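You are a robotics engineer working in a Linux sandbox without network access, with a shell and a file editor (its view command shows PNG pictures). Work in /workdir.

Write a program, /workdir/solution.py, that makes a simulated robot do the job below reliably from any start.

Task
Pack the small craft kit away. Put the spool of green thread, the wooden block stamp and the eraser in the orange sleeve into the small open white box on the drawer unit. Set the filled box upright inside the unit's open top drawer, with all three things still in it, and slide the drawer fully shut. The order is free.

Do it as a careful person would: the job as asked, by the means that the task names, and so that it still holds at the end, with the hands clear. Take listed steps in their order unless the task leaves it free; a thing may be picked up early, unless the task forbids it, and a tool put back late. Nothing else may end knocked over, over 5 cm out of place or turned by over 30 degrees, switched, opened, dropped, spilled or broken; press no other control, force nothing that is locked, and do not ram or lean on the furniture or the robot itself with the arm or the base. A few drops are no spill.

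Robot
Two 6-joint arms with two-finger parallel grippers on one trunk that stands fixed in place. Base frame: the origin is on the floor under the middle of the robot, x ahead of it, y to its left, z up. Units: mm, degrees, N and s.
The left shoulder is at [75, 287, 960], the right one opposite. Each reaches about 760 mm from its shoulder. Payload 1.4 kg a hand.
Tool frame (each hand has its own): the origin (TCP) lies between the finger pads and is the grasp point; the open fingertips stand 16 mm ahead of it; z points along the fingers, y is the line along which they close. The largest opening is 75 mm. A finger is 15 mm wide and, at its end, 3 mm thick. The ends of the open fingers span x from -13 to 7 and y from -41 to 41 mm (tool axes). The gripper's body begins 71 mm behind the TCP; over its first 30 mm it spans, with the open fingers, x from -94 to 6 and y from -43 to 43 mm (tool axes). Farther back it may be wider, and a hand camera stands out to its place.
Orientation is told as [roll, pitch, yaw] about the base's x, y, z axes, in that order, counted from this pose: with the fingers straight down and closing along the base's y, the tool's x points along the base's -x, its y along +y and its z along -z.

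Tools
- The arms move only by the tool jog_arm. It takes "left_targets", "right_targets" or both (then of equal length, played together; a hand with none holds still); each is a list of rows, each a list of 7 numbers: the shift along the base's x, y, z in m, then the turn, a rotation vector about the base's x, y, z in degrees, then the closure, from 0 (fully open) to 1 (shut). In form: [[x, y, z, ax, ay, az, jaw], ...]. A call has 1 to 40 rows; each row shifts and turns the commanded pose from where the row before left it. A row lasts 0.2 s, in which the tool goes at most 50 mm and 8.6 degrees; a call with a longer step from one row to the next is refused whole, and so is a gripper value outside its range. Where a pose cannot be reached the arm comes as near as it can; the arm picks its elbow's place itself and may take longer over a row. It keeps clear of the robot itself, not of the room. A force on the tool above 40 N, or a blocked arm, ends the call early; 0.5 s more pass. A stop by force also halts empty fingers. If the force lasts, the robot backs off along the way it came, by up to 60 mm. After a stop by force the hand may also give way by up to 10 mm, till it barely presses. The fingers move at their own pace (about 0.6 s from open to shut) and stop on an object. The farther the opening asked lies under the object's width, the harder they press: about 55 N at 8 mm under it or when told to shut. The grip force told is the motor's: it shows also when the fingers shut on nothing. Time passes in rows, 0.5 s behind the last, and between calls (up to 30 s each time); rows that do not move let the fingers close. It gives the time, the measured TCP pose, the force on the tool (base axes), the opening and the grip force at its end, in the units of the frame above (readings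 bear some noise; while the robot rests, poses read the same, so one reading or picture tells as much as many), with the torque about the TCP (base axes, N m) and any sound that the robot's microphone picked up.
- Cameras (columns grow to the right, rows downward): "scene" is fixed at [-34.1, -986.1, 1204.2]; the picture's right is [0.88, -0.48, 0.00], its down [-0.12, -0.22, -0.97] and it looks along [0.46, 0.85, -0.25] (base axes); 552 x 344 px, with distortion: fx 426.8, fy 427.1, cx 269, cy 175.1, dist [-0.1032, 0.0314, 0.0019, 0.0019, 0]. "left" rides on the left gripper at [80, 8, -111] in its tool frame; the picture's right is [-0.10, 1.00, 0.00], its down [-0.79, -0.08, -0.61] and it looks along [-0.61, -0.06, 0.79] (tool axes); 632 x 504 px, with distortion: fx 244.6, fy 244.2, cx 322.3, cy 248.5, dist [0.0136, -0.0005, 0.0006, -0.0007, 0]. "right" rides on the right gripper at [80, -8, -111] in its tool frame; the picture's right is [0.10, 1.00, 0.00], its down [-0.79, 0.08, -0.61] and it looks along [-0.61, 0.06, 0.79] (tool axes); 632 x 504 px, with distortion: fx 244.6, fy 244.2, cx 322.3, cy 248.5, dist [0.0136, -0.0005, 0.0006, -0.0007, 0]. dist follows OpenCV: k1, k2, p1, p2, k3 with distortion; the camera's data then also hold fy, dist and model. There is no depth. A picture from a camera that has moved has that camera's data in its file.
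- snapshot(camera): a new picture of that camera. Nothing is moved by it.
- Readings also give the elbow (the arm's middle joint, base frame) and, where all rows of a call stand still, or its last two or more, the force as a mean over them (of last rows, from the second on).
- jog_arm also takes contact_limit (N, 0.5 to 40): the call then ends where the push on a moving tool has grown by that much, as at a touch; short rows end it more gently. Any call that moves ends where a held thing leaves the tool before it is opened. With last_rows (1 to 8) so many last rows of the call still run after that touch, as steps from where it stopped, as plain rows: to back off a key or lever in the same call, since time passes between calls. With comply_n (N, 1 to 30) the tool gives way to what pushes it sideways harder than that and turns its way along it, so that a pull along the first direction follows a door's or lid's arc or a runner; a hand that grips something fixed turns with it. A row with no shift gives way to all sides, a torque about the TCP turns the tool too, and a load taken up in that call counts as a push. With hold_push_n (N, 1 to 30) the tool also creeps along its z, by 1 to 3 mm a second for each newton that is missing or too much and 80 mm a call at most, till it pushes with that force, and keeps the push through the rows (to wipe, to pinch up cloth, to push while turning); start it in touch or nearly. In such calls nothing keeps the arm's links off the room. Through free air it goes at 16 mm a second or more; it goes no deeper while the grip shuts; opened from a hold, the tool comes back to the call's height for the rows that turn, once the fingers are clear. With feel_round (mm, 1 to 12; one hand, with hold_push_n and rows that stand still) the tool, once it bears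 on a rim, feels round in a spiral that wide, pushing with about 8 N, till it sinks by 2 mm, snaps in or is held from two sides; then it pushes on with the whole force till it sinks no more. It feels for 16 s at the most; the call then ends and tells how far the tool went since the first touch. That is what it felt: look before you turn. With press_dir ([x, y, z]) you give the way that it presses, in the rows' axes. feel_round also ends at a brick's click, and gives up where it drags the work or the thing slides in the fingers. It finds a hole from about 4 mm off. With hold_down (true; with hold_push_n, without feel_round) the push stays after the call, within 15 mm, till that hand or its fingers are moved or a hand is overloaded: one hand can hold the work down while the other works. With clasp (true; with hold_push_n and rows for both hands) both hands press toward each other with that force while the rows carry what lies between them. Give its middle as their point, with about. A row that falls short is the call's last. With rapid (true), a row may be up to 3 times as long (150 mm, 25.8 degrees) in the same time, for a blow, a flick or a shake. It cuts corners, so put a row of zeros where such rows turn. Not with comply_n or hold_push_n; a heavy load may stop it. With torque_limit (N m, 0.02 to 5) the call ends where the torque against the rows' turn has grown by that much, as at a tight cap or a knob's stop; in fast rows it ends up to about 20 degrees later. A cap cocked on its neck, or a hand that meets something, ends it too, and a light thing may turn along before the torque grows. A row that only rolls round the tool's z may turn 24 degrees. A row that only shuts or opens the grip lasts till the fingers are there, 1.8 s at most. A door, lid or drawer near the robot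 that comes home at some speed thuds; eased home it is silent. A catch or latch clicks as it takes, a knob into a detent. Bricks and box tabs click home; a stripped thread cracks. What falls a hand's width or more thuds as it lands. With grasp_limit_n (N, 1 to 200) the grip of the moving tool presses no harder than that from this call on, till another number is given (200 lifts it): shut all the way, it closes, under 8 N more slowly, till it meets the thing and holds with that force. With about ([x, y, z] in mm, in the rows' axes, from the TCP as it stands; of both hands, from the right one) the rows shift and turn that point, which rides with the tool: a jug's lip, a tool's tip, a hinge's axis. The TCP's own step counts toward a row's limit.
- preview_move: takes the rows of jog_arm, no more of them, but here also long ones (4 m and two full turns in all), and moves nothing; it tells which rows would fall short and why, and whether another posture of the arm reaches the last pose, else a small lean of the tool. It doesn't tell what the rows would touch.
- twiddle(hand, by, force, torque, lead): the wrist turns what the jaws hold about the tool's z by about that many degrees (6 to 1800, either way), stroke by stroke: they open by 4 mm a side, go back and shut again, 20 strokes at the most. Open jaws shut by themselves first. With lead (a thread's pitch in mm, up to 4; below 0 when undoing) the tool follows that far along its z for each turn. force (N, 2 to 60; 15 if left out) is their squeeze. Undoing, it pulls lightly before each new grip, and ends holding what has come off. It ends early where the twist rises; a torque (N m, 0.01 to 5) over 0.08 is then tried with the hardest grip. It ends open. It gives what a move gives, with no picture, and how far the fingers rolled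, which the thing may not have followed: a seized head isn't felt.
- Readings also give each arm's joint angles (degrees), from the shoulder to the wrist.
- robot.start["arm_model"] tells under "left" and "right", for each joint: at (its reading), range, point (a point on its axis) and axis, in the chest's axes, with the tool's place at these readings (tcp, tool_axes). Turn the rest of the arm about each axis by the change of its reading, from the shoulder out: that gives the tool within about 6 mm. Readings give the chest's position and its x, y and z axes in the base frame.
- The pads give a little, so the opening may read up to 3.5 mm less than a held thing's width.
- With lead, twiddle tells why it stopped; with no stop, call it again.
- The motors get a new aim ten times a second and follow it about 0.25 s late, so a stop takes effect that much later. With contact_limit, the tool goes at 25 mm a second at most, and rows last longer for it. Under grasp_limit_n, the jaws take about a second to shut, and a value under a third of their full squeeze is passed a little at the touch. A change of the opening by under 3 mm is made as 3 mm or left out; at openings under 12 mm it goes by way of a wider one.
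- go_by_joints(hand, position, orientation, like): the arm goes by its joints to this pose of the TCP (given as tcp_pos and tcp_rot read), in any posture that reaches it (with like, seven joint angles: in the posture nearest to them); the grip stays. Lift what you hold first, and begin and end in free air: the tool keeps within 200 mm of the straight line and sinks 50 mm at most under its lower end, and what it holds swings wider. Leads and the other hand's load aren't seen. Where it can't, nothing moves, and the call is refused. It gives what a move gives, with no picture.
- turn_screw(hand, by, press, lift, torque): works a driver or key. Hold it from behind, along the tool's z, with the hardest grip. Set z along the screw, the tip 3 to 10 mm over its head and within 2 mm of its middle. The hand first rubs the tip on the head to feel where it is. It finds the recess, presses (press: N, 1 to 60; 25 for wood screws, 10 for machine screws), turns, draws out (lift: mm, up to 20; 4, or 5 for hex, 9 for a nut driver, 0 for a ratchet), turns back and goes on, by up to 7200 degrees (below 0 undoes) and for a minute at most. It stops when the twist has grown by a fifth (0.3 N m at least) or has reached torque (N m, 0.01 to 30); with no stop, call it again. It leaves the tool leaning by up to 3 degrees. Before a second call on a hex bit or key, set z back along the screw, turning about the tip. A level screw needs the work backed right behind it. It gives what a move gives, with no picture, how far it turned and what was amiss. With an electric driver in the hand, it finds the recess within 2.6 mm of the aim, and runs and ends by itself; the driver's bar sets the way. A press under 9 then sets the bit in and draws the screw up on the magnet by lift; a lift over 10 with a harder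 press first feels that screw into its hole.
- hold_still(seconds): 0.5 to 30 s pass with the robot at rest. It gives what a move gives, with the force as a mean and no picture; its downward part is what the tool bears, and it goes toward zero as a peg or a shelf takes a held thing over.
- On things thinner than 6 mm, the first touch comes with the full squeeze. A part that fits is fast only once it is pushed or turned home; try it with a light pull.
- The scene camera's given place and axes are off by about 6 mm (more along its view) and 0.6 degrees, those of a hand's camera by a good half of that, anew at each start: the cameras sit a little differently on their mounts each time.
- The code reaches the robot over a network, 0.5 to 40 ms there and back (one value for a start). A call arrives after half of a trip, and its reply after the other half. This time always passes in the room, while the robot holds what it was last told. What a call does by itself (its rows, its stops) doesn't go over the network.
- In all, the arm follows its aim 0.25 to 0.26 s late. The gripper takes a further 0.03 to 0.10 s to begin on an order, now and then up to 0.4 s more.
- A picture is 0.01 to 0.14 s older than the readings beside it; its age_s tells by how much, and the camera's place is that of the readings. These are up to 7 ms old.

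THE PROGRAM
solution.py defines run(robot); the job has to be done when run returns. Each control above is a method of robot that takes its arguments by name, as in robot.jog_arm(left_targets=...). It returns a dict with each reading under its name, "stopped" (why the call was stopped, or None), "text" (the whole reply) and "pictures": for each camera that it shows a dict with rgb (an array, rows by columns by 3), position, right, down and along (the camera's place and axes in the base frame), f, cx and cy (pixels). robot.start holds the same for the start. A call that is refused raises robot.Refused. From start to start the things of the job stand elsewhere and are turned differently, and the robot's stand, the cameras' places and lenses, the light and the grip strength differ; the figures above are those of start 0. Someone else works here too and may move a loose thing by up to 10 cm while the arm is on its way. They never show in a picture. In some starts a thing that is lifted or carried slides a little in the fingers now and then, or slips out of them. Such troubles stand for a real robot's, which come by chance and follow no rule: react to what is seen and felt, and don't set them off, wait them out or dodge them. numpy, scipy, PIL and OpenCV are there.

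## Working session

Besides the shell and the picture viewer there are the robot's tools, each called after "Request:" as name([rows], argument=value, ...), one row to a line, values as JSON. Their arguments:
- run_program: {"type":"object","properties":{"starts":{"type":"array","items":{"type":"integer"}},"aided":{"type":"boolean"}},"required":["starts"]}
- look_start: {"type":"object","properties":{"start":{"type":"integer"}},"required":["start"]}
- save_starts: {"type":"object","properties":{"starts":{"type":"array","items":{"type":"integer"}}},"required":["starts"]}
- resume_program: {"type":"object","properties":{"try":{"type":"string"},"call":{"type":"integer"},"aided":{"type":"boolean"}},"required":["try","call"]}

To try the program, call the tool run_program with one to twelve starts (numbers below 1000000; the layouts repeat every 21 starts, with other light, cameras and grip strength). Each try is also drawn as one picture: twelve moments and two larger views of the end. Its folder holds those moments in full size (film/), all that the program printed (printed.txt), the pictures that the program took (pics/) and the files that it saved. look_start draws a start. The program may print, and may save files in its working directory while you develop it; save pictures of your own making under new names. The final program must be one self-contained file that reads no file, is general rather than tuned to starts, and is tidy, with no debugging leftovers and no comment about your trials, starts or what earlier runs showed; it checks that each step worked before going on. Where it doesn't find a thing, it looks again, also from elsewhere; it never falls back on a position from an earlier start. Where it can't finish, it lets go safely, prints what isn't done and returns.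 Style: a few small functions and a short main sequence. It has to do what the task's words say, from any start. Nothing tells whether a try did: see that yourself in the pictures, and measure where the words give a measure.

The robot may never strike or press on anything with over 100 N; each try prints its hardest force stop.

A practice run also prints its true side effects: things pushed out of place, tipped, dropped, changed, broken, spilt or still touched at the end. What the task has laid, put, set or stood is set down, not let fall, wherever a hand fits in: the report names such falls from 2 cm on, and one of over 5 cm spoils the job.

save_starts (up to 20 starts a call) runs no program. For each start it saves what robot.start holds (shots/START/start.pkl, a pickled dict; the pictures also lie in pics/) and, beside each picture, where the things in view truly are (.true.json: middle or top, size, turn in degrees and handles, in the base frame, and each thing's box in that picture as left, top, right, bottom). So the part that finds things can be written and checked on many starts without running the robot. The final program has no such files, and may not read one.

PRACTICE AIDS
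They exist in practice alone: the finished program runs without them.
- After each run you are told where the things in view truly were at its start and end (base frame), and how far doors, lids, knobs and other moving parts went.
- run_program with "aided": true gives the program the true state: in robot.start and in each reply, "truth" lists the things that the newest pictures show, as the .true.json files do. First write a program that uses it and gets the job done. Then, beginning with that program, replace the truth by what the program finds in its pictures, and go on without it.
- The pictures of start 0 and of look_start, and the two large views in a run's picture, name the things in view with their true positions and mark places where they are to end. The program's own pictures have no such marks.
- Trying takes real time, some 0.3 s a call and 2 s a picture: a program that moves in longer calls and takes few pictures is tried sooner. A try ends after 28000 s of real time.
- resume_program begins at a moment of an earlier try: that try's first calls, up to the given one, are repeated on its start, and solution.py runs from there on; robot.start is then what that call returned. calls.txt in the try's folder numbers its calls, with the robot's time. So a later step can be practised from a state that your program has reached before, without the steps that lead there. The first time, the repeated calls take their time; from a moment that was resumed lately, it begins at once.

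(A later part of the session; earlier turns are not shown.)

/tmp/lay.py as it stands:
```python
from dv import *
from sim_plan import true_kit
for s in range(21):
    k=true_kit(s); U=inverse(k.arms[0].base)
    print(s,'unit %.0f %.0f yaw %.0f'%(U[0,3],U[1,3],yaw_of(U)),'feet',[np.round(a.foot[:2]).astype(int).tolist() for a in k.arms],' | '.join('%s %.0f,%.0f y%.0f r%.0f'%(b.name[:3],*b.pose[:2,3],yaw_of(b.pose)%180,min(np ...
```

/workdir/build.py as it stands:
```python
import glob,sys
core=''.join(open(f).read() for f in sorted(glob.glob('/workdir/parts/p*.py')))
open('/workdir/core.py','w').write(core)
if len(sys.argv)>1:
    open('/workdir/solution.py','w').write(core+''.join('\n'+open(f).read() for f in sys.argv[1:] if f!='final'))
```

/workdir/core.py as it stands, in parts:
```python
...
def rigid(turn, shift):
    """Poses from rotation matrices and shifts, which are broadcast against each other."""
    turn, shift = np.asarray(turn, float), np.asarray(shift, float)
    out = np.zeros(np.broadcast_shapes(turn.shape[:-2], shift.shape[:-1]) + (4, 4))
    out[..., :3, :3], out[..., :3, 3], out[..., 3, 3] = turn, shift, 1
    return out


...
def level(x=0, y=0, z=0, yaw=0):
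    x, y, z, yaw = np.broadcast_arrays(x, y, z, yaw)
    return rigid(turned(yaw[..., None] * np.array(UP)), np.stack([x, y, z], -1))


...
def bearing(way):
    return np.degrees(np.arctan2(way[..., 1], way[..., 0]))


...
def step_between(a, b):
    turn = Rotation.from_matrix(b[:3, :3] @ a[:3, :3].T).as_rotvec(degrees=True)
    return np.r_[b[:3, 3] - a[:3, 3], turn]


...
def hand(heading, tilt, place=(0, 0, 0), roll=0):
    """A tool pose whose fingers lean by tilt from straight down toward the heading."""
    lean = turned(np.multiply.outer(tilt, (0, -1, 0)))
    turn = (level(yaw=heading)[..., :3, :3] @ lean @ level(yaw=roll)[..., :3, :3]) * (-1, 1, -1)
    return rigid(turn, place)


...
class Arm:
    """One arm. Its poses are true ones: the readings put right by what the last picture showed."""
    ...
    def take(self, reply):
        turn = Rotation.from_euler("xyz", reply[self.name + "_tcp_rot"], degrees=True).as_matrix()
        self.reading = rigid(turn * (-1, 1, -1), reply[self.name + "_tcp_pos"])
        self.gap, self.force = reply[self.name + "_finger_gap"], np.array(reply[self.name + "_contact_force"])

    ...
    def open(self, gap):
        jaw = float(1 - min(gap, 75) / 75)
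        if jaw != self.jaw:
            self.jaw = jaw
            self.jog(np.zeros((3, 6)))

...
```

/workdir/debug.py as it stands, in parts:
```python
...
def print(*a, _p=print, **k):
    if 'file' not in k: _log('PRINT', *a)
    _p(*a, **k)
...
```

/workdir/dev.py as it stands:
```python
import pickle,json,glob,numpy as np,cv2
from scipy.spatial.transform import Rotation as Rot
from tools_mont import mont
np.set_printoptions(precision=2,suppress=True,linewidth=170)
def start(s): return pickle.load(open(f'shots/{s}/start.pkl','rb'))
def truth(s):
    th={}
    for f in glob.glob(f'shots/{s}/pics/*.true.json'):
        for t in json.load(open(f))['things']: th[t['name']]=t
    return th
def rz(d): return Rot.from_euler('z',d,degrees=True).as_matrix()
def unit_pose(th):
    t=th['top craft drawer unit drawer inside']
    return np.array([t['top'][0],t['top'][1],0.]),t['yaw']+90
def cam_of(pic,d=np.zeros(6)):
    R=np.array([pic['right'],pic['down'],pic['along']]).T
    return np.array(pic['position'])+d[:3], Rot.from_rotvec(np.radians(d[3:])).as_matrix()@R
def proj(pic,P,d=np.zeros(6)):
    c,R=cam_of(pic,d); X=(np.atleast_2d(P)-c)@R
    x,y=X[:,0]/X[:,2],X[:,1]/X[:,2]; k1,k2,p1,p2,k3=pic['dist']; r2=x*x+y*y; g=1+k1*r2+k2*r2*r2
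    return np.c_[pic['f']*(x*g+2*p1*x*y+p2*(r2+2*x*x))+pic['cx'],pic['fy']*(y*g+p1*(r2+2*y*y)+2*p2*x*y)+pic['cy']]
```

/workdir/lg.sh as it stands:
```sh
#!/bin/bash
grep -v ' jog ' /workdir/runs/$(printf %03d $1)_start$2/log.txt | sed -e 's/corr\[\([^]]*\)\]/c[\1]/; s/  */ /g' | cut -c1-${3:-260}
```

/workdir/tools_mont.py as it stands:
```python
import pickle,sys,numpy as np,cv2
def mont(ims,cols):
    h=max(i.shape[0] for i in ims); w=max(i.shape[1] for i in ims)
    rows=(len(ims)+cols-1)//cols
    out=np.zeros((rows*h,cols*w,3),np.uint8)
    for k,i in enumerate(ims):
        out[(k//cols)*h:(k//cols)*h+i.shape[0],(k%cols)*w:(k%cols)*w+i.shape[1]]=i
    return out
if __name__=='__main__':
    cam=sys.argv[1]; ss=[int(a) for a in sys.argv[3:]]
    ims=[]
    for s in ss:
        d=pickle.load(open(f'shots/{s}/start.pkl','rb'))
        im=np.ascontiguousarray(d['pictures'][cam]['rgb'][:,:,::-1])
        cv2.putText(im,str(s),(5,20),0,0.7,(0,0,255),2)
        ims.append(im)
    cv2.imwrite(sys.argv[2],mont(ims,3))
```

View /workdir/start0/pics/000_scene.png

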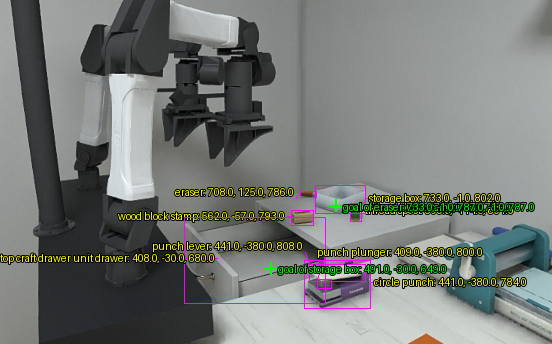

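```bash
cd /workdir && python /tmp/lay.py 2>&1 | head -40; ls runs; ./lg.sh 10 0 | tail -60; cat sim_plan.py dv.py
```

```text
0 unit 531 -30 yaw 0 feet [[-471, 330], [-471, -270]] box 202,29 y15 r736 | sta 31,-27 y167 r558 | era 177,155 y137 r671 | spo 168,-84 y179 r666
1 unit 581 20 yaw 0 feet [[-521, 280], [-521, -320]] box 127,-6 y173 r708 | sta 31,-130 y28 r584 | era 115,148 y136 r650 | spo 103,-148 y43 r647
2 unit 467 354 yaw 45 feet [[-326, 250], [-751, -175]] box 145,59 y55 r508 | sta 30,-97 y109 r497 | era 194,177 y157 r525 | spo 258,-99 y73 r681
3 unit 531 20 yaw 0 feet [[-471, 280], [-471, -320]] box 73,-27 y99 r618 | sta 204,-147 y24 r697 | era 136,124 y123 r627 | spo 273,-123 y154 r770
4 unit 581 -30 yaw 0 feet [[-521, 330], [-521, -270]] box 97,11 y43 r679 | sta 35,-147 y100 r569 | era 149,126 y169 r700 | spo 128,-146 y94 r661
5 unit 467 354 yaw 45 feet [[-326, 250], [-751, -175]] box 220,-9 y165 r604 | sta 89,-160 y112 r583 | era 196,116 y176 r539 | spo 41,-64 y77 r483
6 unit 467 354 yaw 45 feet [[-326, 250], [-751, -175]] box 121,66 y171 r483 | sta 84,-141 y44 r566 | era 104,152 y3 r441 | spo 263,-42 y20 r658
7 unit 631 -30 yaw 0 feet [[-571, 330], [-571, -270]] box 76,-18 y174 r694 | sta 103,-118 y160 r691 | era 52,188 y4 r639 | spo 103,-188 y7 r679
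8 unit 481 -30 yaw 0 feet [[-421, 330], [-421, -270]] box 156,3 y17 r638 | sta 19,-14 y89 r509 | era 71,162 y48 r520 | spo 250,-151 y126 r681
9 unit 531 -80 yaw 0 feet [[-471, 380], [-471, -220]] box 184,35 y158 r703 | sta 35,-173 y32 r508 | era 87,152 y15 r603 | spo 143,-162 y87 r617
10 unit 467 354 yaw 45 feet [[-326, 250], [-751, -175]] box 65,127 y97 r411 | sta 51,-173 y117 r567 | era 185,133 y29 r524 | spo 250,-126 y57 r688
11 unit 531 -30 yaw 0 feet [[-471, 330], [-471, -270]] box 78,-42 y108 r594 | sta 110,-163 y174 r591 | era 158,118 y175 r664 | spo 202,-4 y111 r724
12 unit 581 -30 yaw 0 feet [[-521, 330], [-521, -270]] box 204,82 y139 r766 | sta 25,-116 y150 r567 | era 50,90 y61 r619 | spo 185,-44 y90 r741
13 unit 531 -80 yaw 0 feet [[-471, 380], [-471, -220]] box 149,-33 y172 r648 | sta 68,-155 y8 r543 | era 141,135 y59 r659 | spo 221,-142 y3 r696
14 unit 432 248 yaw 45 feet [[-227, 300], [-651, -124]] box 116,-8 y115 r461 | sta 23,-141 y40 r506 | era 193,132 y66 r452 | spo 253,-102 y81 r625
15 unit 396 425 yaw 45 feet [[-326, 149], [-751, -275]] box 37,80 y92 r370 | sta 35,-151 y55 r470 | era 170,49 y76 r506 | spo 238,-29 y17 r592
16 unit 531 20 yaw 0 feet [[-471, 280], [-471, -320]] box 57,26 y89 r586 | sta 95,-132 y109 r596 | era 153,62 y80 r661 | spo 202,-56 y108 r723
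17 unit 481 -30 yaw 0 feet [[-421, 330], [-421, -270]] box 65,86 y149 r544 | sta 94,-169 y86 r525 | era 183,73 y70 r656 | spo 243,-76 y164 r692
18 unit 481 -30 yaw 0 feet [[-421, 330], [-421, -270]] box 161,25 y178 r652 | sta 66,-104 y106 r515 | era 87,144 y101 r541 | spo 185,-64 y146 r640
19 unit 467 354 yaw 45 feet [[-326, 250], [-751, -175]] box 218,25 y83 r589 | sta 70,3 y153 r467 | era 88,135 y117 r430 | spo 168,-107 y94 r610
20 unit 481 -30 yaw 0 feet [[-421, 330], [-421, -270]] box 207,4 y166 r685 | sta 27,-112 y101 r475 | era 90,108 y118 r557 | spo 259,-151 y84 r690
003_start0
004_start0
005_start0
006_start1
007_start14
008_start0
009_start0
009_start14
010_start0
010_start14
[ 93| 122] LOOK 10 l (36,-69,78 t58 h1) c[ 2.5 7.5 -0.6 -0.8 -1.2 0.1] box+[9 8 9](206,32,22 y15)e(4,3,0 y0) sta+[7 10 10](33,-164,13 y0)e(4,-3,0 y1) era+[7 6 9](38,-69,61 y180)e(-2,0,-9 y-0) spo+[7 10 6](170,-84,22 y144)e(2,-0,0 y0) dr-242
[ 100| 132] lower to (36,-76,35 t58 h1) left [-0.3 -1.2 2.8 -0.3 -0.1 -0.3]
[ 102| 136] LOOK 11 l (40,-75,30 t58 h1) c[ 3.2 -0.6 -2.1 0.1 0.2 -0.3] box+[6 5 9](208,32,22 y15)e(6,3,0 y0) sta+[6 9 10](35,-164,13 y0)e(6,-3,0 y1) era+[5 4 9](43,-73,16 y179)e(3,1,-6 y-1) spo-[7 1 3](170,-84,22 y144)e(2,-0,0 y0) dr-242
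[ 106| 142] lower to (36,-79,20 t58 h2) left [-0.2 0.6 -0.3 0. 0.2 -0. ]
[ 110| 148] LOOK 12 l (29,-75,88 t57 h2) c[-3.9 1.4 1. -0.1 -0.2 0.1] box+[9 8 9](208,32,22 y16)e(6,3,0 y1) sta+[8 10 10](32,-163,13 y1)e(3,-2,0 y2) era+[8 9 10](39,-76,6 y1)e(3,0,0 y1) spo+[7 10 10](170,-84,22 y144)e(2,-0,0 y0) dr-242
[ 110| 149] CARRY box nearer left from (189,79,36 t60 h2) w3 gap42 g-7 to (43,97,36 t60 h30) v-19 c33
[ 119| 158] LOOK 13 l (188,76,90 t60 h0) c[-0.7 -2.8 -0.5 -0.5 0. -0.9] box+[8 7 8](208,32,22 y14)e(6,3,0 y-1) sta-(32,-163,13 y1)e(3,-2,0 y2) era-(39,-76,6 y1)e(3,0,0 y1) spo-(170,-84,22 y144)e(2,-0,0 y0) dr-242
[ 126| 164] lower to (190,79,36 t60 h0) left [-1.3 0.6 -7. 0. 0.2 -0. ]
[ 127| 168] LOOK 14 l (192,79,42 t60 h0) c[ 0.5 0.6 -1. 0.1 -0.1 -0. ] box+[7 6 8](206,31,22 y14)e(4,2,0 y-1) sta-(32,-163,13 y1)e(3,-2,0 y2) era-(39,-76,6 y1)e(3,0,0 y1) spo+[6 9 4](172,-83,22 y144)e(4,1,0 y0) dr-242
[ 130| 171] lower to (188,78,36 t60 h0) left [-0.6 -0.5 -0.2 -0.1 0.2 -0. ]
[ 139| 186] LOOK 15 l (44,101,106 t62 h31) c[ 0.5 1.9 4.3 0.7 -1.2 0.4] box+[8 7 6](73,61,93 y31)e(-0,2,-0 y-0) sta-(32,-163,13 y1)e(3,-2,0 y2) era-(39,-76,6 y1)e(3,0,0 y1) spo-(172,-83,22 y144)e(4,1,0 y0) dr-242
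[ 147| 196] lower to (44,98,47 t62 h30) left [-2.1 2.9 -2.2 0.4 0.3 0.3]
[ 148| 200] LOOK 16 l (51,94,51 t62 h30) c[ 4.5 -0.7 1.4 -0.7 0.1 0.3] box+[8 7 6](80,54,39 y30)e(5,3,2 y0) sta-(32,-163,13 y1)e(3,-2,0 y2) era-(39,-76,6 y1)e(3,0,0 y1) spo-(172,-83,22 y144)e(4,1,0 y0) dr-242
[ 153| 208] lower to (44,98,34 t62 h30) left [-0.4 1.1 -2.6 0.3 0.4 -0.4]
[ 157| 213] LOOK 17 l (32,107,94 t61 h30) c[-1.3 1.4 0.2 -0.1 0.3 0.2] box+[8 7 8](74,58,23 y31)e(5,2,1 y1) sta-(32,-163,13 y1)e(3,-2,0 y2) era-(39,-76,6 y1)e(3,0,0 y1) spo-(172,-83,22 y144)e(4,1,0 y0) dr-242
[ 157| 216] CARRY spool in_box right from (166,-84,35 t50 h6) w28 gap56 g-2 to (94,83,38 t50 h43) v-1 c11
[ 175| 232] LOOK 18 r (169,-86,77 t50 h6) c[ 2.5 -2.8 -0.9 -1. 0.3 -0.2] box-(74,58,23 y31)e(5,2,1 y1) sta-(32,-163,13 y1)e(3,-2,0 y2) era-(39,-76,6 y1)e(3,0,0 y1) spo+[8 9 10](171,-83,22 y144)e(3,1,0 y0) dr-242
[ 182| 238] lower to (166,-84,35 t50 h6) left [-0.6 -1.3 0. -0. 0.1 -0. ]
[ 183| 241] LOOK 19 r (166,-83,34 t50 h6) c[-0.1 -0.7 -1.7 -0. -0. 0.1] box+[8 7 3](73,58,23 y30)e(4,2,1 y0) sta-(32,-163,13 y1)e(3,-2,0 y2) era-(39,-76,6 y1)e(3,0,0 y1) spo+[7 10 10](172,-84,22 y144)e(4,-0,0 y0) dr-242
[ 186| 244] lower to (166,-85,35 t50 h6) left [ 0.1 -0.4 1.4 -0. 0.1 -0. ]
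[ 195| 255] LOOK 20 r (95,84,93 t48 h43) c[ 3.1 1.7 -1.3 -0.2 -0.2 0.2] box+[8 7 5](73,57,23 y30)e(4,1,1 y0) sta-(32,-163,13 y1)e(3,-2,0 y2) era-(39,-76,6 y1)e(3,0,0 y1) spo+[7 9 6](100,89,81 y1 L9)e(3,3,-1 y0) dr-242
[ 203| 266] lower to (92,80,49 t48 h42) left [ 0.4 -0.2 2. -0. -0.3 -0.2]
[ 204| 270] LOOK 21 r (91,80,46 t48 h42) c[-0.6 -0.7 -0.6 -0.1 -0. 0. ] box+[8 7 6](72,56,23 y31)e(3,0,1 y1) sta-(32,-163,13 y1)e(3,-2,0 y2) era-(39,-76,6 y1)e(3,0,0 y1) spo+[7 9 6](98,85,34 y179 L9)e(6,1,-2 y0) dr-242
[ 208| 275] lower to (91,80,37 t48 h44) left [ 0.5 -0.9 0.6 0.1 -0.2 -0.1]
[ 211| 280] LOOK 22 r (86,79,72 t46 h44) c[-0.6 0.4 0.7 0.2 0.2 0.5] box+[8 7 7](73,56,23 y31)e(4,-0,1 y1) sta-(32,-163,13 y1)e(3,-2,0 y2) era-(39,-76,6 y1)e(3,0,0 y1) spo+[7 9 10](95,87,25 y1)e(5,2,-0 y0) dr-242
[ 211| 281] CARRY stamp in_box right from (28,-163,17 t30 h1) w32 gap60 g0 to (48,41,20 t30 h31) v-3 c7
[ 221| 293] LOOK 23 r (25,-159,84 t31 h1) c[-4.8 4.1 2.6 0.8 -0.2 -0.3] box+[7 6 7](72,58,23 y30)e(3,2,1 y0) sta+[8 9 10](30,-162,13 y0)e(1,-1,0 y1) era+[8 10 10](38,-77,6 y0)e(2,-1,0 y0) spo+[7 9 9](93,87,25 y1)e(3,2,-0 y0) dr-242
[ 227| 299] lower to (25,-162,17 t30 h0) left [ 0.6 0.3 1.3 0.2 -0.1 0.2]
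[ 228| 302] LOOK 24 r (25,-163,17 t30 h-0) c[ 0.8 -0.6 1.1 -0.1 0.1 0.1] box+[8 7 6](75,59,23 y29)e(6,3,1 y-1) sta+[8 8 10](30,-162,13 y0)e(1,-1,0 y1) era+[8 10 10](39,-76,6 y0)e(3,-0,0 y0) spo+[7 9 3](93,87,25 y1)e(3,2,-0 y0) dr-242
[ 228| 302] lower to (26,-162,17 t30 h0) left [ 0.2 1. 0.1 0.2 -0.2 0.1]
[ 239| 320] LOOK 25 r (45,23,81 t28 h29) c[ 2.7 -3.6 -0.7 -0.6 0.2 -0.3] box+[7 6 6](73,57,23 y30)e(4,1,1 y0) sta+[8 9 4](50,27,79 y29)e(1,-0,3 y1) era+[7 9 7](40,-77,6 y0)e(4,-1,0 y0) spo+[7 8 4](94,87,25 y1)e(4,2,-0 y0) dr-242
[ 247| 332] lower to (42,39,31 t28 h30) left [-0.3 -0.1 -0.3 0.2 0.1 0. ]
[ 248| 336] LOOK 26 r (43,39,29 t28 h30) c[ 0.6 0.3 -1.8 0.1 -0.1 0. ] box+[8 7 4](72,58,23 y30)e(3,2,1 y0) sta-[4 4 6](47,43,27 y30)e(0,1,1 y0) era+[7 9 8](39,-77,6 y0)e(3,-1,0 y0) spo+[7 8 3](94,87,25 y1)e(4,2,-0 y0) dr-242
[ 254| 342] lower to (42,39,19 t28 h30) left [ 0. -0. -2.5 -0. -0. -0. ]
[ 258| 349] LOOK 27 r (27,30,68 t25 h30) c[-1.1 0.9 0.5 0.1 -0. -0. ] box+[7 6 6](72,58,23 y30)e(-0,0,1 y0) sta+[8 9 5](49,43,16 y30)e(3,1,-0 y-0) era+[7 9 9](38,-77,6 y0)e(2,-1,0 y0) spo+[7 9 8](95,88,25 y1)e(2,1,-0 y0) dr-242
[ 258| 349] CARRY eraser in_box right from (33,-77,16 t40 h0) w22 gap50 g-0 to (48,43,46 t40 h30) v-2 c10
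[ 266| 358] LOOK 28 r (30,-76,78 t40 h1) c[-2. 0.7 -0.8 0.3 0. 0.6] box+[8 7 8](76,58,23 y30)e(4,-0,1 y0) sta+[7 8 3](51,43,16 y30)e(5,1,-1 y-0) era+[7 9 10](38,-78,6 y0)e(2,-2,0 y0) spo+[7 9 7](97,88,25 y1)e(4,1,-0 y0) dr-242
[ 272| 363] lower to (33,-78,16 t40 h0) left [-0.2 -0. 0.3 -0.2 0.3 0.2]
[ 273| 368] LOOK 29 r (35,-79,16 t40 h-1) c[ 2. -1. 0.7 -0.4 0.2 -0.6] box+[7 6 6](79,59,23 y30)e(7,1,1 y-0) sta-(53,44,16 y30)e(7,2,-1 y-0) era+[8 7 10](40,-78,6 y0)e(4,-2,0 y0) spo+[8 7 5](98,87,25 y1)e(5,-0,-0 y0) dr-242
[ 273| 368] lower to (34,-78,16 t40 h0) left [-0.8 0.9 -0.4 0.1 0.1 0.9]
[ 284| 384] LOOK 30 r (54,41,80 t38 h29) c[ 1.1 -2.5 0.3 -0.2 0.1 0.1] box+[8 7 7](77,60,23 y31)e(5,2,1 y1) sta+[8 9 5](52,44,16 y30)e(6,2,-1 y-0) era+[6 8 4](54,44,70 y29)e(-2,0,3 y-0) spo+[6 7 3](97,88,25 y1)e(4,1,-0 y0) dr-242
[ 289| 391] lower to (55,43,57 t38 h29) left [ 1.8 1.5 5.4 0.5 -0.4 -0. ]
[ 290| 395] LOOK 31 r (53,42,51 t37 h29) c[-0.1 0.8 -1.5 -0. -0.1 0. ] box+[8 7 6](78,61,23 y31)e(6,3,1 y1) sta-(53,45,16 y30)e(7,3,-1 y-0) era+[6 7 3](54,45,43 y30)e(-1,1,4 y1) spo-(98,89,25 y1)e(5,2,-0 y0) dr-242
[ 296| 401] lower to (55,44,44 t37 h29) left [-2.8 -2.4 -3.2 -0.4 0.7 0.1]
[ 301| 408] LOOK 32 r (64,50,114 t41 h29) c[ 0.1 0.1 -0.6 0.1 -0.2 -0.1] box+[8 7 7](75,59,23 y30)e(2,2,1 y0) sta+[6 7 5](52,47,16 y29)e(5,5,-1 y-1) era+[8 9 10](66,51,36 y29)e(3,2,-1 y0) spo+[8 9 7](97,88,25 y1)e(3,1,-0 y0) dr-242
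[ 307| 415] LOOK 33 r (19,28,150 t33 h31) c[-1.8 1.1 0.5 0.1 0.2 0. ] box+[7 6 8](72,58,23 y30)e(-1,1,1 y0) sta+[6 7 6](54,46,16 y31)e(7,4,-1 y1) era+[8 9 10](66,51,36 y30)e(3,2,-1 y1) spo+[8 9 7](97,88,25 y1)e(3,1,-0 y0) dr-242
[ 307| 415] CARRY box in_drawer left from (43,97,34 t35 h30) w3 gap31 g-0 to (-89,-40,-97 t35 h-90) v-0 c27
[ 322| 430] LOOK 34 l (38,97,77 t35 h31) c[-5.4 -0.1 2.4 0.3 0.1 0.8] box+[8 7 9](74,60,23 y30)e(1,3,1 y0) sta+[5 9 5](56,47,16 y29)e(9,5,-1 y-1) era+[8 9 10](66,51,36 y30)e(3,2,-1 y1) spo+[8 8 7](96,89,25 y1)e(2,2,-0 y0) dr-242
[ 329| 435] lower to (45,99,34 t35 h30) left [ 1.1 -1.4 3.6 -0.3 -0.6 0. ]
[ 330| 438] LOOK 35 l (44,99,30 t35 h31) c[-0.2 -1.7 -0.4 -0.1 0. 0.1] box+[8 7 8](76,61,23 y31)e(3,4,1 y1) sta-(57,48,16 y29)e(10,6,-1 y-1) era+[8 7 7](69,52,36 y30)e(6,3,-1 y1) spo-(97,90,25 y1)e(3,3,-0 y0) dr-242
[ 333| 441] lower to (47,100,34 t35 h31) left [0. 0.1 0.1 0.1 0. 0.1]
[ 346| 464] LOOK 36 l (-93,-37,87 t33 h-90) c[-2.6 2.5 0.6 1.6 1.2 0.1] box+[9 8 6](-141,-43,78 y91)e(1,-3,2 y1) sta-(-144,-20,73 y89)e(-1,-10,1 y-1) era+(-146,-33,92 y90)e(-2,-5,2 y1) spo-(-127,-76,78 y61)e(0,-3,1 y0) dr-242
[ 356| 480] lower to (-89,-40,-87 t33 h-91) left [ 3. -1.8 2.8 -0.6 -0.5 0.1]
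[ 357| 483] LOOK 37 l (-90,-41,-89 t33 h-91) c[ 1.8 -3. 0.8 -0.5 -0.5 -0.1] box+[9 8 6](-139,-46,-99 y90)e(2,-6,0 y1) sta-(-141,-23,-104 y88)e(0,-13,-2 y-1) era+(-143,-36,-85 y89)e(-1,-8,-1 y1) spo-(-125,-79,-99 y60)e(2,-5,-2 y0) dr-242
[ 362| 491] lower to (-89,-40,-99 t33 h-91) left [-1.5 2.2 -2.2 0.4 0.2 0.1]
[ 367| 497] LOOK 38 l (-95,-33,77 t31 h-91) c[-1.9 0.4 0.2 0.1 0.1 -0.1] box+[9 8 5](-137,-44,-108 y89)e(1,-1,1 y0) sta+[7 8 4](-145,-21,-115 y89)e(-6,-9,-1 y-0) era+[8 10 7](-141,-32,-95 y88)e(-1,-2,-1 y0) spo+[8 8 9](-124,-77,-106 y61)e(0,-1,-0 y0) dr-241
[ 375| 507] LOOK 39 l (-130,-44,95 t11 h-46) c[ 3.1 0.8 2.9 -0.2 -0.3 0.6] box+[9 8 8](-140,-45,-108 y90)e(-2,-2,1 y1) sta+[7 6 9](-139,-13,-115 y88)e(0,-1,-1 y-1) era+[8 9 10](-140,-32,-95 y88)e(0,-2,-1 y0) spo+[7 6 9](-124,-77,-106 y60)e(0,-1,-0 y0) dr-240
[ 389| 521] LOOK 40 l (-289,146,78 t20 h79) c[-0.3 0.6 2.8 -0.5 -0. -0.6] box+[8 7 7](-139,-45,-108 y90)e(-1,-2,1 y1) sta+[7 8 6](-137,-13,-115 y89)e(2,-1,-1 y0) era+[8 9 10](-139,-33,-95 y88)e(1,-3,-1 y0) spo+[8 8 8](-123,-79,-106 y60)e(1,-3,-0 y0) dr-241
[ 396| 527] lower to (-290,145,-25 t20 h80) left [-0.3 0.2 -0.3 -0.2 -0.1 -0.1]
[ 412| 546] END
from dv import *
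import sys
class R: pass
def true_kit(s):
    r=R(); r.start=start(s); th=truth(s); U=true_unit(th); k=Kit(r); base=inverse(U)
    k.arms=[Arm(r,n,base) for n in('left','right')]
    k.room=[Body("robot", Shape(1, [(-200, -430, 0), (164, 430, 922)]), base),Body("desk and wall", Shape(1, [(-300, -900, -780), (600, -215, -15)],[(-300, -900, -780), (600, -275, 120)],[(-400, 400, -780), (600, 900, 900)]), np.eye(4))]
    k.drawer.pose=level(-240)
    for b in k.things:
        b.pose=true_pose(th,b.name,U); b.pose[2,3]=b.size[2]/2
    return k
def tl(T): return int(round(np.degrees(np.arccos(-T[2,2]))))
def do(k,b,m,tag):
    g=m.grasp; pose=m.place; fl=pose[2,3]-b.height(pose)/2; drop=(m.tool@g.grip-pose)[2,3]
    loc=(inverse(k.box.pose)@pose)[:2,3] if tag=='box' else pose[:2,3]
    print(f'{b.name[:3]}>{tag}[{g.arm.name[0]} t{tl(g.tool)} w{g.width:.0f} g{g.value:.0f} v{m.value:.0f} c{m.clear:.0f} f{fl:.0f}+{abs(drop):.0f} {loc[0]:.0f},{loc[1]:.0f}]',end=' ')
    k.shift(b,pose); return True
def near(k,b):
    ms=all_moves(k,b,nearer)
    return ms and np.linalg.norm((ms[0].place-b.pose)[:3])>25 and do(k,b,ms[0],'near')
if __name__=='__main__':
  for s in [int(a) for a in sys.argv[1:]] or range(21):
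    k=true_kit(s); print(s,end=' '); t=time.time(); done=set()
    while k.loose():
        moves={i:all_moves(k,i,in_box) for i in k.loose()}
        item,m,v=next_packing(k,moves); print(f'({v:.0f})',end='')
        if v<-6*len(moves)-2:
            if k.box not in done:
                done.add(k.box)
                if near(k,k.box): continue
            bad=[i for i in moves if i not in done and (not moves[i] or moves[i][0].value<-8)]
            if any(done.add(i) or near(k,i) for i in bad): continue
        if item is None: print('FAIL',[i.name for i in k.loose()],end=' '); break
        do(k,item,m,'box')
    ms=all_moves(k,k.box,in_drawer)
    if not ms and near(k,k.box): ms=all_moves(k,k.box,in_drawer)
    if ms: do(k,k.box,ms[0],'drawer')
    else: print('FAIL box',end=' ')
    for i in range(3):
        p=best_push(k)
        if p is None: print('NOPUSH',end=''); break
        print(f'push[{p[0].name[0]} t{tl(p[1])} h{bearing(p[1][:3,2]-p[1][:3,0]):.0f} {p[1][1,3]:.0f} {p[2]:.0f}]',end=' '); k.drawer.pose=level(p[2])@k.drawer.pose
        if k.drawer.pose[0,3]>-1: break
    print(f'{time.time()-t:.0f}s',flush=True)
import os; os.system('python /workdir/build.py')
import time,pickle,json,glob
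import dev
from dev import start,truth,mont
from core import *
import lib0
np.set_printoptions(precision=2,suppress=True,linewidth=170)
NAMES={'spool':'thread spool','box':'storage box','stamp':'wood block stamp','eraser':'eraser'}
def true_unit(th):
    t=th['top craft drawer unit drawer inside']
    return level(t['top'][0],t['top'][1],780,t['yaw']+90)@level(40)
def true_pose(th,n,U): t=th[NAMES[n]]; return inverse(U)@level(*t['centre'],t['yaw'])
def yaw_of(T): return np.degrees(np.arctan2(T[...,1,0],T[...,0,0]))
def show(pic,eye,bodies,k=1,crop=None,spots=False):
    im=cv2.resize(np.ascontiguousarray(pic.data['rgb'][...,::-1]),None,fx=k,fy=k,interpolation=cv2.INTER_CUBIC)
    for b in bodies:
        if b.pose is None: continue
        for m,col in ((b.shape.edges,(0,0,255)),(b.shape.spots,(255,0,0)))[:1+spots]:
            if not len(m): continue
            P,_,_,seen,_=pic.view(m,b.pose[None],eye,screens_of(b,[o for o in bodies if o.pose is not None]))
            for x,y in zip(*pic.pixels(P[seen])): cv2.circle(im,(int(round((x+.5)*k-.5)),int(round((y+.5)*k-.5))),1,col,-1)
    if crop: im=im[int(crop[1]*k):int(crop[3]*k),int(crop[0]*k):int(crop[2]*k)]
    return im
```

```bash
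cd /workdir && grep -B5 'lower to' runs/010_start0/log.txt | grep -v LOOK | sed -e 's/  */ /g' | cut -c1-130 | sed -n 20,85p; tail -12 runs/010_start0/log.txt | cut -c1-170; python - <<'E'
from dev import *
s=start(0)
for j in s['arm_model']['left']['joints'] if 'joints' in s['arm_model']['left'] else s['arm_model']['left']: print(j)
E
```

```text
[ 77| 99] #47 jog l n10 d[ 0.4 1.1 -80.2] r0 -> [706.7 129.1 825.8] F[ 6.8 -2.3 -0.5] gap 50.0 
[ 78| 100] #48 jog l n2 d[ -4.4 -2.4 -18.9] r2 -> [702.5 129. 806.7] F[-1.8 0.2 0.9] gap 50.0 
[ 78| 100] #49 jog l n1 d[-0.2 -2.3 0.2] r0 -> [701.9 127.2 806.1] F[-6.1 0.9 1.6] gap 50.0 
[ 78| 100] lower to (174,161,13 t60 h-43) left [ 0.4 -0.5 0.8 0.1 -0.1 -0. ]
[ 82| 105] #52 jog l n1 d[-1.1 -0.9 -0.2] r2 -> [703.3 126.3 806.3] F[4.9 1.1 1.6] gap 49.8 
[ 82| 106] #53 jog l n1 d[-2.5 -0.1 -0.5] r1 -> [703. 126. 806.7] F[ 7.6 -0.1 -0.8] gap 50.0 
[ 83| 107] #54 jog l n1 d[-2.2 0.2 -0.9] r1 -> [702.9 126.3 807.1] F[ 6.3 0. -1.9] gap 50.0 
[ 83| 107] lower to (174,161,13 t60 h-41) left [-2.1 -0.2 -1.3 -0.1 0.8 -0.3]
--
[ 97| 128] #63 jog l n6 d[ -0.2 0. -54.7] r0 -> [ 559.2 -118.1 833.5] F[1.1 0.9 1.1] gap 20.8 
[ 98| 129] #64 jog l n1 d[-2. 2.4 -4.8] r0 -> [ 555.9 -115.2 822.6] F[ 5.1 -5.6 0.2] gap 20.8 
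[ 99| 130] #65 jog l n1 d[ 1.3 -0.5 6.1] r0 -> [ 557.2 -115.1 823.8] F[ 7.2 -7.4 -2.1] gap 20.8 
[ 100| 131] #66 jog l n1 d[-0. -0.6 4.9] r0 -> [ 555.9 -114.4 822.5] F[-1.3 1.8 -0.8] gap 20.8 
[ 100| 132] #67 jog l n1 d[ 1.3 -1.3 6.2] r1 -> [ 557.5 -114.5 825.9] F[ 6.6 -7.5 -3. ] gap 20.8 
[ 100| 132] lower to (36,-76,35 t58 h1) left [-0.3 -1.2 2.8 -0.3 -0.1 -0.3]
[ 104| 138] #70 jog l n1 d[-3.6 -3.1 -9.9] r1 -> [ 554. -118.1 827.1] F[-6. 7.9 1.1] gap 20.8 
[ 104| 140] #71 jog l n1 d[ -0.5 0.1 -11.5] r1 -> [ 554.7 -119.3 817.9] F[-2.4 4.6 1.8] gap 20.8 
[ 105| 141] #72 jog l n1 d[-1.2 1.3 -2.3] r1 -> [ 554.5 -119.1 816.2] F[ 2.1 -1.8 0.6] gap 20.8 
[ 106| 142] #73 jog l n1 d[-1. 1.1 -0.6] r1 -> [ 553.7 -118.6 815.9] F[ 3. -2.4 0.1] gap 20.8 
[ 106| 142] lower to (36,-79,20 t58 h2) left [-0.2 0.6 -0.3 0. 0.2 -0. ]
--
[ 123| 162] #85 jog l n6 d[ 0.2 0. -56.7] r1 -> [716.7 37.2 837.3] F[ 2.4 -1.8 1.8] gap 41.8 
[ 124| 162] #86 jog l n1 d[-2.1 1.4 -6.2] r0 -> [713.3 38.8 820.6] F[10.8 -6.7 0.4] gap 41.8 
[ 124| 163] #87 jog l n1 d[ 1.3 -0.2 10.5] r1 -> [712.6 39.2 821.2] F[ 8. -3.8 -2.5] gap 41.8 
[ 125| 164] #88 jog l n1 d[ 2. -0.6 9.9] r1 -> [713.6 39.2 829.2] F[-4.8 1.4 -0.9] gap 41.8 
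[ 126| 164] #89 jog l n1 d[ 1. -0.6 1.9] r0 -> [715.9 38. 838.1] F[-4.8 2.2 -0.9] gap 41.8 
[ 126| 164] lower to (190,79,36 t60 h0) left [-1.3 0.6 -7. 0. 0.2 -0. ]
[ 129| 169] #92 jog l n1 d[-3.8 -0.8 -6. ] r0 -> [710.5 38.6 823.2] F[15.6 -8.2 -2.2] gap 41.8 
[ 130| 170] #93 jog l n1 d[ 1.7 -1.4 9.1] r1 -> [712.8 39.2 831.7] F[14.1 -7.9 -2.8] gap 41.8 
[ 130| 171] #94 jog l n1 d[-0.6 -2. 0.6] r0 -> [712.8 37.7 832.5] F[ 8. -4.6 -2.3] gap 41.8 
[ 130| 171] lower to (188,78,36 t60 h0) left [-0.6 -0.5 -0.2 -0.1 0.2 -0. ]
--
[ 144| 192] #104 jog l n6 d[ -0.8 1.8 -57.5] r1 -> [568.7 55.7 845.7] F[-0.3 0.3 1.9] gap 2.2 
[ 145| 193] #105 jog l n1 d[ 0.1 0.8 -6.2] r1 -> [567.5 57.1 837.1] F[ 0.8 0. -0.1] gap 2.2 
[ 145| 194] #106 jog l n1 d[ 1.3 -0.6 2.4] r0 -> [568.6 56.3 836.7] F[-0.5 -0.6 0. ] gap 2.2 
[ 146| 195] #107 jog l n1 d[0.2 0.2 2.8] r1 -> [567.5 57.5 835.9] F[-0.5 0. -1.2] gap 2.2 
[ 147| 196] #108 jog l n1 d[ 1.3 -1. 3.6] r1 -> [570.8 53.6 841.7] F[ 4.4 -4.8 -0.8] gap 2.2 
[ 147| 196] lower to (44,98,47 t62 h30) left [-2.1 2.9 -2.2 0.4 0.3 0.3]
--
[ 150| 203] #111 jog l n2 d[ -6.3 4.3 -16.6] r0 -> [566.8 56.7 828.5] F[ 4.7 -4.5 1. ] gap 2.2 
[ 151| 204] #112 jog l n1 d[-2.2 1.3 -3.7] r1 -> [568.1 56.7 828.7] F[ 3.4 -4.3 1.3] gap 2.2 
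[ 152| 205] #113 jog l n1 d[-3.5 1.3 -3.9] r1 -> [567.7 56.5 828.2] F[1.4 0.8 0.4] gap 2.2 
[ 153| 207] #114 jog l n1 d[-3.1 1.5 -3.4] r1 -> [566.8 57.1 828.4] F[ 4.5 -5. 0.4] gap 2.2 
[ 153| 208] #115 jog l n1 d[-2.2 0.9 -3.6] r1 -> [565. 56.9 827.4] F[ 4.7 -5.1 1. ] gap 2.2 
[ 153| 208] lower to (44,98,34 t62 h30) left [-0.4 1.1 -2.6 0.3 0.4 -0.4]
--
[ 178| 234] #127 jog r n2 d[ 1.4 1.1 12.9] r2 -> [ 692.4 -109.6 854.1] F[ 7.8 3.3 -1.2] gap 57.2 
[ 179| 235] #128 jog r n4 d[ 1.9 0.4 -34.7] r1 -> [ 699.7 -107.5 844. ] F[3. 0.5 1.3] gap 57.2 
[ 180| 236] #129 jog r n3 d[ -5.4 -1.7 -24.6] r2 -> [ 693.1 -109.9 817.1] F[-3.5 -1.7 2.3] gap 57.2 
[ 181| 237] #130 jog r n1 d[1.2 0.7 2.3] r0 -> [ 692.8 -108.5 815. ] F[-5.1 -1.8 0.7] gap 57.2 
[ 182| 238] #131 jog r n1 d[ 1.5 -0.7 4.4] r0 -> [ 694.9 -107.9 819.4] F[8.1 3. 0.1] gap 57.2 
[ 182| 238] lower to (166,-84,35 t50 h6) left [-0.6 -1.3 0. -0. 0.1 -0. ]
[ 185| 242] #134 jog r n1 d[ 0. -1.6 1.7] r0 -> [ 694.7 -109.3 819.1] F[ 0. 0. -1.1] gap 57.2 
[ 185| 243] #135 jog r n1 d[ 0.1 -0.5 1.5] r0 -> [ 695.6 -111. 819.3] F[-2.6 -0.5 -0.8] gap 57.2 
[ 186| 244] #136 jog r n1 d[-0.8 1.2 1.3] r0 -> [ 694.7 -109.4 819.2] F[-2.2 -1.5 -2.8] gap 57.2 
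[ 186| 244] lower to (166,-85,35 t50 h6) left [ 0.1 -0.4 1.4 -0. 0.1 -0. ]
--
[ 199| 261] #145 jog r n4 d[ -0.8 1.1 -44.9] r0 -> [622.6 57.8 852.7] F[-0.1 -0.4 0.4] gap 26.4 
[ 200| 263] #146 jog r n2 d[ -2.6 -2.8 -17.8] r2 -> [620.5 55.4 842. ] F[-4.2 -2.6 2.5] gap 26.4 
[ 201| 264] #147 jog r n1 d[-0.5 -0.4 -7.1] r1 -> [619.4 54.3 831.7] F[-13.7 -7.9 1.5] gap 26.4 
[ 202| 265] #148 jog r n1 d[0.6 0.7 3.2] r0 -> [619.3 55.2 833. ] F[2.8 1.4 0.9] gap 26.4 
[ 203| 266] #149 jog r n1 d[ 0.7 -0.2 1.9] r1 -> [619.6 55.2 832.9] F[-2.5 -1.7 0.4] gap 26.4 
[ 203| 266] lower to (92,80,49 t48 h42) left [ 0.4 -0.2 2. -0. -0.3 -0.2]
[ 206| 273] #152 jog r n1 d[-0.7 0.4 -9.8] r2 -> [620.2 56.2 827.6] F[ 0. 0.9 -0.1] gap 26.4 
[ 207| 274] #153 jog r n1 d[-1.3 -0.6 -4.4] r1 -> [618.4 57. 824.4] F[-6.1 -3.1 1. ] gap 26.4 
[ 208| 275] #154 jog r n1 d[ 0.5 -1.4 -1.2] r0 -> [618.4 56.5 822.6] F[-3.2 -2. 1.2] gap 26.4 
[  389| 521] LOOK 40 l (-289,146,78 t20 h79) corr[-0.3  0.6  2.8 -0.5 -0.  -0.6] box+[8 7 7](-139,-45,-108 y90)e(-1,-2,1 y1) sta+[7 8 6](-137,-13,-115 y89)e(2,-1,-1 y0) e
[  391| 523]   #282 jog l n1 d[-1.1 -0.2  0.5] r1 -> [239.1 107.1 861.3] F[ 2.7 -0.4 -0.4] gap 0.0 
[  394| 525]   #283 jog l n12 d[  -1.6    0.7 -104.4] r0 -> [236.7 106.9 757.8] F[-0.5 -0.2  3.2] gap 0.0 
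[  395| 526]   #284 jog l n1 d[ 0.8  0.9 -0.9] r1 -> [235.1 109.1 755.9] F[-3.2  0.7  3.4] gap 0.0 
[  396| 527]   #285 jog l n1 d[ 2.4 -1.3  1. ] r0 -> [237.8 107.6 757.2] F[-1.9  0.3  1.2] gap 0.0 
[  396| 527]  lower to (-290,145,-25 t20 h80) left [-0.3  0.2 -0.3 -0.2 -0.1 -0.1]
[  401| 535]   #286 jog l n23 d[231.7  -3.3  -0.3] r1 -> [441.4 106.4 757.1] F[-9.8  1.7  4.5] gap 0.0 
[  404| 540]   #287 jog l n16 d[60.5 -2.6 -0.2] r6 -> [498.9 104.9 757.5] F[-5.3  2.2  3.9] gap 0.0 
[  405| 541]   #288 jog l n2 d[-25.    0.4   0. ] r0 -> [498.1 103.  758.3] F[3.7 0.7 2.7] gap 0.0 
[  407| 543]   #289 jog l n7 d[  0.    0.  120.5] r0 -> [503.2 101.2 867.7] F[ 3.3 -0.4 -2.2] gap 0.0 
[  412| 546]   #290 jog l n23 d[-224.   173.8  150.2] r81 -> [ 282.   272.6 1024.1] F[-1.1  0.4 -0.6] gap 0.0 
[  412| 546] END
at
range
point
axis
slides
tcp
tool_axes
```

```bash
cd /workdir && cat > exp1.py <<'E'
import pickle
def ik(arm, reading):
    wrist = arm.wrist(reading); swing=bearing(wrist)
    local = level(yaw=-swing)[:3, :3] @ reading[:3, :3]
    pitch = np.arctan2(local[0, 2], local[2, 2]) % (2 * np.pi)
    out = np.hypot(wrist[0], wrist[1]) - 20 - 74 * np.sin(pitch); up = wrist[2] - 74 * np.cos(pitch)
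    length = np.hypot(out, up)
    bend = np.arccos(np.clip((length ** 2 - 264 ** 2 - 252.2 ** 2) / (2 * 264 * 252.2), -1, 1))
    lift = np.arctan2(out, up) - np.arctan2(252.2 * np.sin(bend), 264 + 252.2 * np.cos(bend))
    return np.r_[swing, np.degrees([lift, bend, pitch - lift - bend, -np.arcsin(local[1, 2]), np.arctan2(local[1, 0], local[1, 1])])]
def fk(arm,q):
    a=np.radians(np.cumsum(q[1:4])); L=np.array([264,252.2,74])
    turn=Rotation.from_euler('ZY',[q[0],q[1:4].sum()],degrees=True).as_matrix()@Rotation.from_euler('XZ',q[4:],degrees=True).as_matrix()
    w=level(yaw=q[0])[:3,:3]@(20+L@np.sin(a),0,L@np.cos(a))
    return rigid(turn,arm.shoulder+w+turn@(44,0,166.3))
def run(robot):
    out=[]
    for name in 'left','right':
        arm=Arm(robot,name,np.eye(4)); cmd=arm.reading.copy(); s=arm.side
        def note(tag,r): out.append((name,tag,ik(arm,cmd),ik(arm,arm.reading),np.array(r[name+'_joint angles']),r['time_s']))
        def to(T,tag,hold=0,pace=30):
            nonlocal cmd
            st=step_between(cmd,T); n=int(max(np.linalg.norm(st[:3])/pace,np.linalg.norm(st[3:])/6))+1
            r=robot.jog_arm(**{name+'_targets':[[*map(float,st[:3]/n/1000),*map(float,st[3:]/n),0.]]*n}); arm.take(r); cmd=T; note(tag,r)
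            for _ in range(hold):
                r=robot.hold_still(seconds=.5); arm.take(r); note('hold',r)
        for T in [hand(0,10,(400,200*s,960)),hand(0,55,(730,200*s,940))][name=='right':]:
            to(T,'go',1); q=ik(arm,T)
            for pat in (np.array([1,1,1,1,1,1]),np.array([1,-1,1,-1,1,-1]))[:1+(name=='left')]:
                for k,h in ((2.5,2),(2,0),(1.5,0),(1,0),(.5,0),(0,0),(-.5,0),(-1,0),(-2.5,1),(0,0)):
                    to(fk(arm,q+k*pat),f'{k}',h)
        to(hand(0,0,(290,280*s,1016)),'back')
    pickle.dump(out,open('exp.pkl','wb'))
E
python build.py exp1.py
```

```text
(no output)
```

Request:
run_program(starts=[0,1], aided=true)

```text
start 0: the program ran to its end; ended at 76 s after 73 calls; force stops 0; side effects: none; picture: runs/011_start0/film.png
truly, at the start (base frame, mm): thread spool middle [699.0, -114.0, 801.0], turned -1.0 degrees; storage box middle [733.0, -1.0, 802.0], turned -165.0 degrees; wood block stamp middle [562.0, -57.0, 793.0], turned -13.0 degrees; eraser middle [708.0, 125.0, 786.0], turned -43.0 degrees; top craft drawer unit drawer inside top [491.0, -30.0, 649.0], turned -90.0 degrees; top craft drawer unit drawer middle [408.0, -30.0, 680.0], slid to 240.0 (shut 0.0, open 335.0); punch plunger middle [409.0, -380.0, 800.0], slid to -0.0 (shut 0.0, open 16.0); punch lever middle [441.0, -380.0, 808.0], turned to -9.0 degrees (shut -9.0, open 2.0); circle punch middle [441.0, -380.0, 784.0], turned -90.0 degrees
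truly, at the end (base frame, mm): thread spool middle [699.0, -114.0, 801.0], turned -1.0 degrees; storage box middle [733.0, -1.0, 802.0], turned -165.0 degrees; wood block stamp middle [562.0, -57.0, 793.0], turned -13.0 degrees; eraser middle [708.0, 125.0, 786.0], turned -43.0 degrees; top craft drawer unit drawer inside top [491.0, -30.0, 649.0], turned -90.0 degrees; top craft drawer unit drawer middle [408.0, -30.0, 680.0], slid to 240.0 (shut 0.0, open 335.0); punch plunger middle [409.0, -380.0, 800.0], slid to -0.0 (shut 0.0, open 16.0); punch lever middle [441.0, -380.0, 808.0], turned to -9.0 degrees (shut -9.0, open 2.0); circle punch middle [441.0, -380.0, 784.0], turned -90.0 degrees; orange card strip middle [425.0, -590.0, 760.0], its own corners [[357.0, -619.0, 760.0], [497.0, -606.0, 760.0], [493.0, -562.0, 760.0], [353.0, -574.0, 760.0]], 100% lying open; press crank middle [599.0, -535.0, 863.0], turned to 0.0 degrees (shut 0.0, open 360.0)
truly, parts that move: top craft drawer unit drawer slides from 0 (shut) to 335 (open) mm: 240 at the start, 240 to 240 on the way, 240 at the end; punch plunger slides from 0 (shut) to 16 (open) mm: -0 at the start, -0 to -0 on the way, -0 at the end; punch lever turns from -9 (shut) to 2 (open) degrees: -9 at the start, -9 to -9 on the way, -9 at the end; second craft drawer unit drawer slides from 0 (shut) to 335 (open) mm: 0 at the start, 0 to 0 on the way, 0 at the end; stapler arm turns from 0 (shut) to 9 (open) degrees: -0 at the start, -0 to -0 on the way, -0 at the end; press roller turns from 0 (shut) to 360 (open) degrees: 0 at the start, 0 to 0 on the way, 0 at the end; press crank turns from 0 (shut) to 360 (open) degrees: 0 at the start, 0 to 0 on the way, 0 at the end

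start 1: the program ran to its end; ended at 75 s after 73 calls; force stops 0; side effects: none; picture: runs/011_start1/film.png
truly, at the start (base frame, mm): thread spool middle [684.0, -128.0, 801.0], turned 43.0 degrees; storage box middle [708.0, 14.0, 802.0], turned -7.0 degrees; wood block stamp middle [612.0, -110.0, 793.0], turned 28.0 degrees; eraser middle [696.0, 168.0, 786.0], turned 136.0 degrees; top craft drawer unit drawer inside top [541.0, 20.0, 649.0], turned -90.0 degrees; top craft drawer unit drawer middle [458.0, 20.0, 680.0], slid to 240.0 (shut 0.0, open 335.0); punch plunger middle [459.0, -330.0, 800.0], slid to -0.0 (shut 0.0, open 16.0); punch lever middle [491.0, -330.0, 808.0], turned to -9.0 degrees (shut -9.0, open 2.0); orange card strip middle [475.0, -540.0, 760.0], its own corners [[407.0, -569.0, 760.0], [547.0, -556.0, 760.0], [543.0, -511.0, 760.0], [403.0, -524.0, 760.0]], 100% lying open; circle punch middle [491.0, -330.0, 784.0], turned -90.0 degrees; brown kraft card middle [485.0, -665.0, 760.0], its own corners [[408.0, -714.0, 760.0], [556.0, -721.0, 760.0], [562.0, -616.0, 760.0], [414.0, -609.0, 760.0]], 100% lying open; press crank middle [649.0, -485.0, 863.0], turned to 0.0 degrees (shut 0.0, open 360.0)
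truly, at the end (base frame, mm): thread spool middle [684.0, -128.0, 801.0], turned 43.0 degrees; storage box middle [708.0, 14.0, 802.0], turned -7.0 degrees; wood block stamp middle [612.0, -110.0, 793.0], turned 28.0 degrees; eraser middle [696.0, 168.0, 786.0], turned 136.0 degrees; top craft drawer unit drawer inside top [541.0, 20.0, 649.0], turned -90.0 degrees; top craft drawer unit drawer middle [458.0, 20.0, 680.0], slid to 240.0 (shut 0.0, open 335.0); punch plunger middle [459.0, -330.0, 800.0], slid to -0.0 (shut 0.0, open 16.0); punch lever middle [491.0, -330.0, 808.0], turned to -9.0 degrees (shut -9.0, open 2.0); circle punch middle [491.0, -330.0, 784.0], turned -90.0 degrees; orange card strip middle [475.0, -540.0, 760.0], its own corners [[407.0, -569.0, 760.0], [547.0, -556.0, 760.0], [543.0, -511.0, 760.0], [403.0, -524.0, 760.0]], 100% lying open; press crank middle [649.0, -485.0, 863.0], turned to 0.0 degrees (shut 0.0, open 360.0)
truly, parts that move: top craft drawer unit drawer slides from 0 (shut) to 335 (open) mm: 240 at the start, 240 to 240 on the way, 240 at the end; punch plunger slides from 0 (shut) to 16 (open) mm: -0 at the start, -0 to -0 on the way, -0 at the end; punch lever turns from -9 (shut) to 2 (open) degrees: -9 at the start, -9 to -9 on the way, -9 at the end; press crank turns from 0 (shut) to 360 (open) degrees: 0 at the start, 0 to 0 on the way, 0 at the end; second craft drawer unit drawer slides from 0 (shut) to 335 (open) mm: 0 at the start, 0 to 0 on the way, 0 at the end; press roller turns from 0 (shut) to 360 (open) degrees: 0 at the start, 0 to 0 on the way, 0 at the end; stapler arm turns from 0 (shut) to 9 (open) degrees: -0 at the start, -0 to -0 on the way, -0 at the end; embossing folder cover turns from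 0 (shut) to 99 (open) degrees: -0 at the start, -0 to -0 on the way, -0 at the end
```

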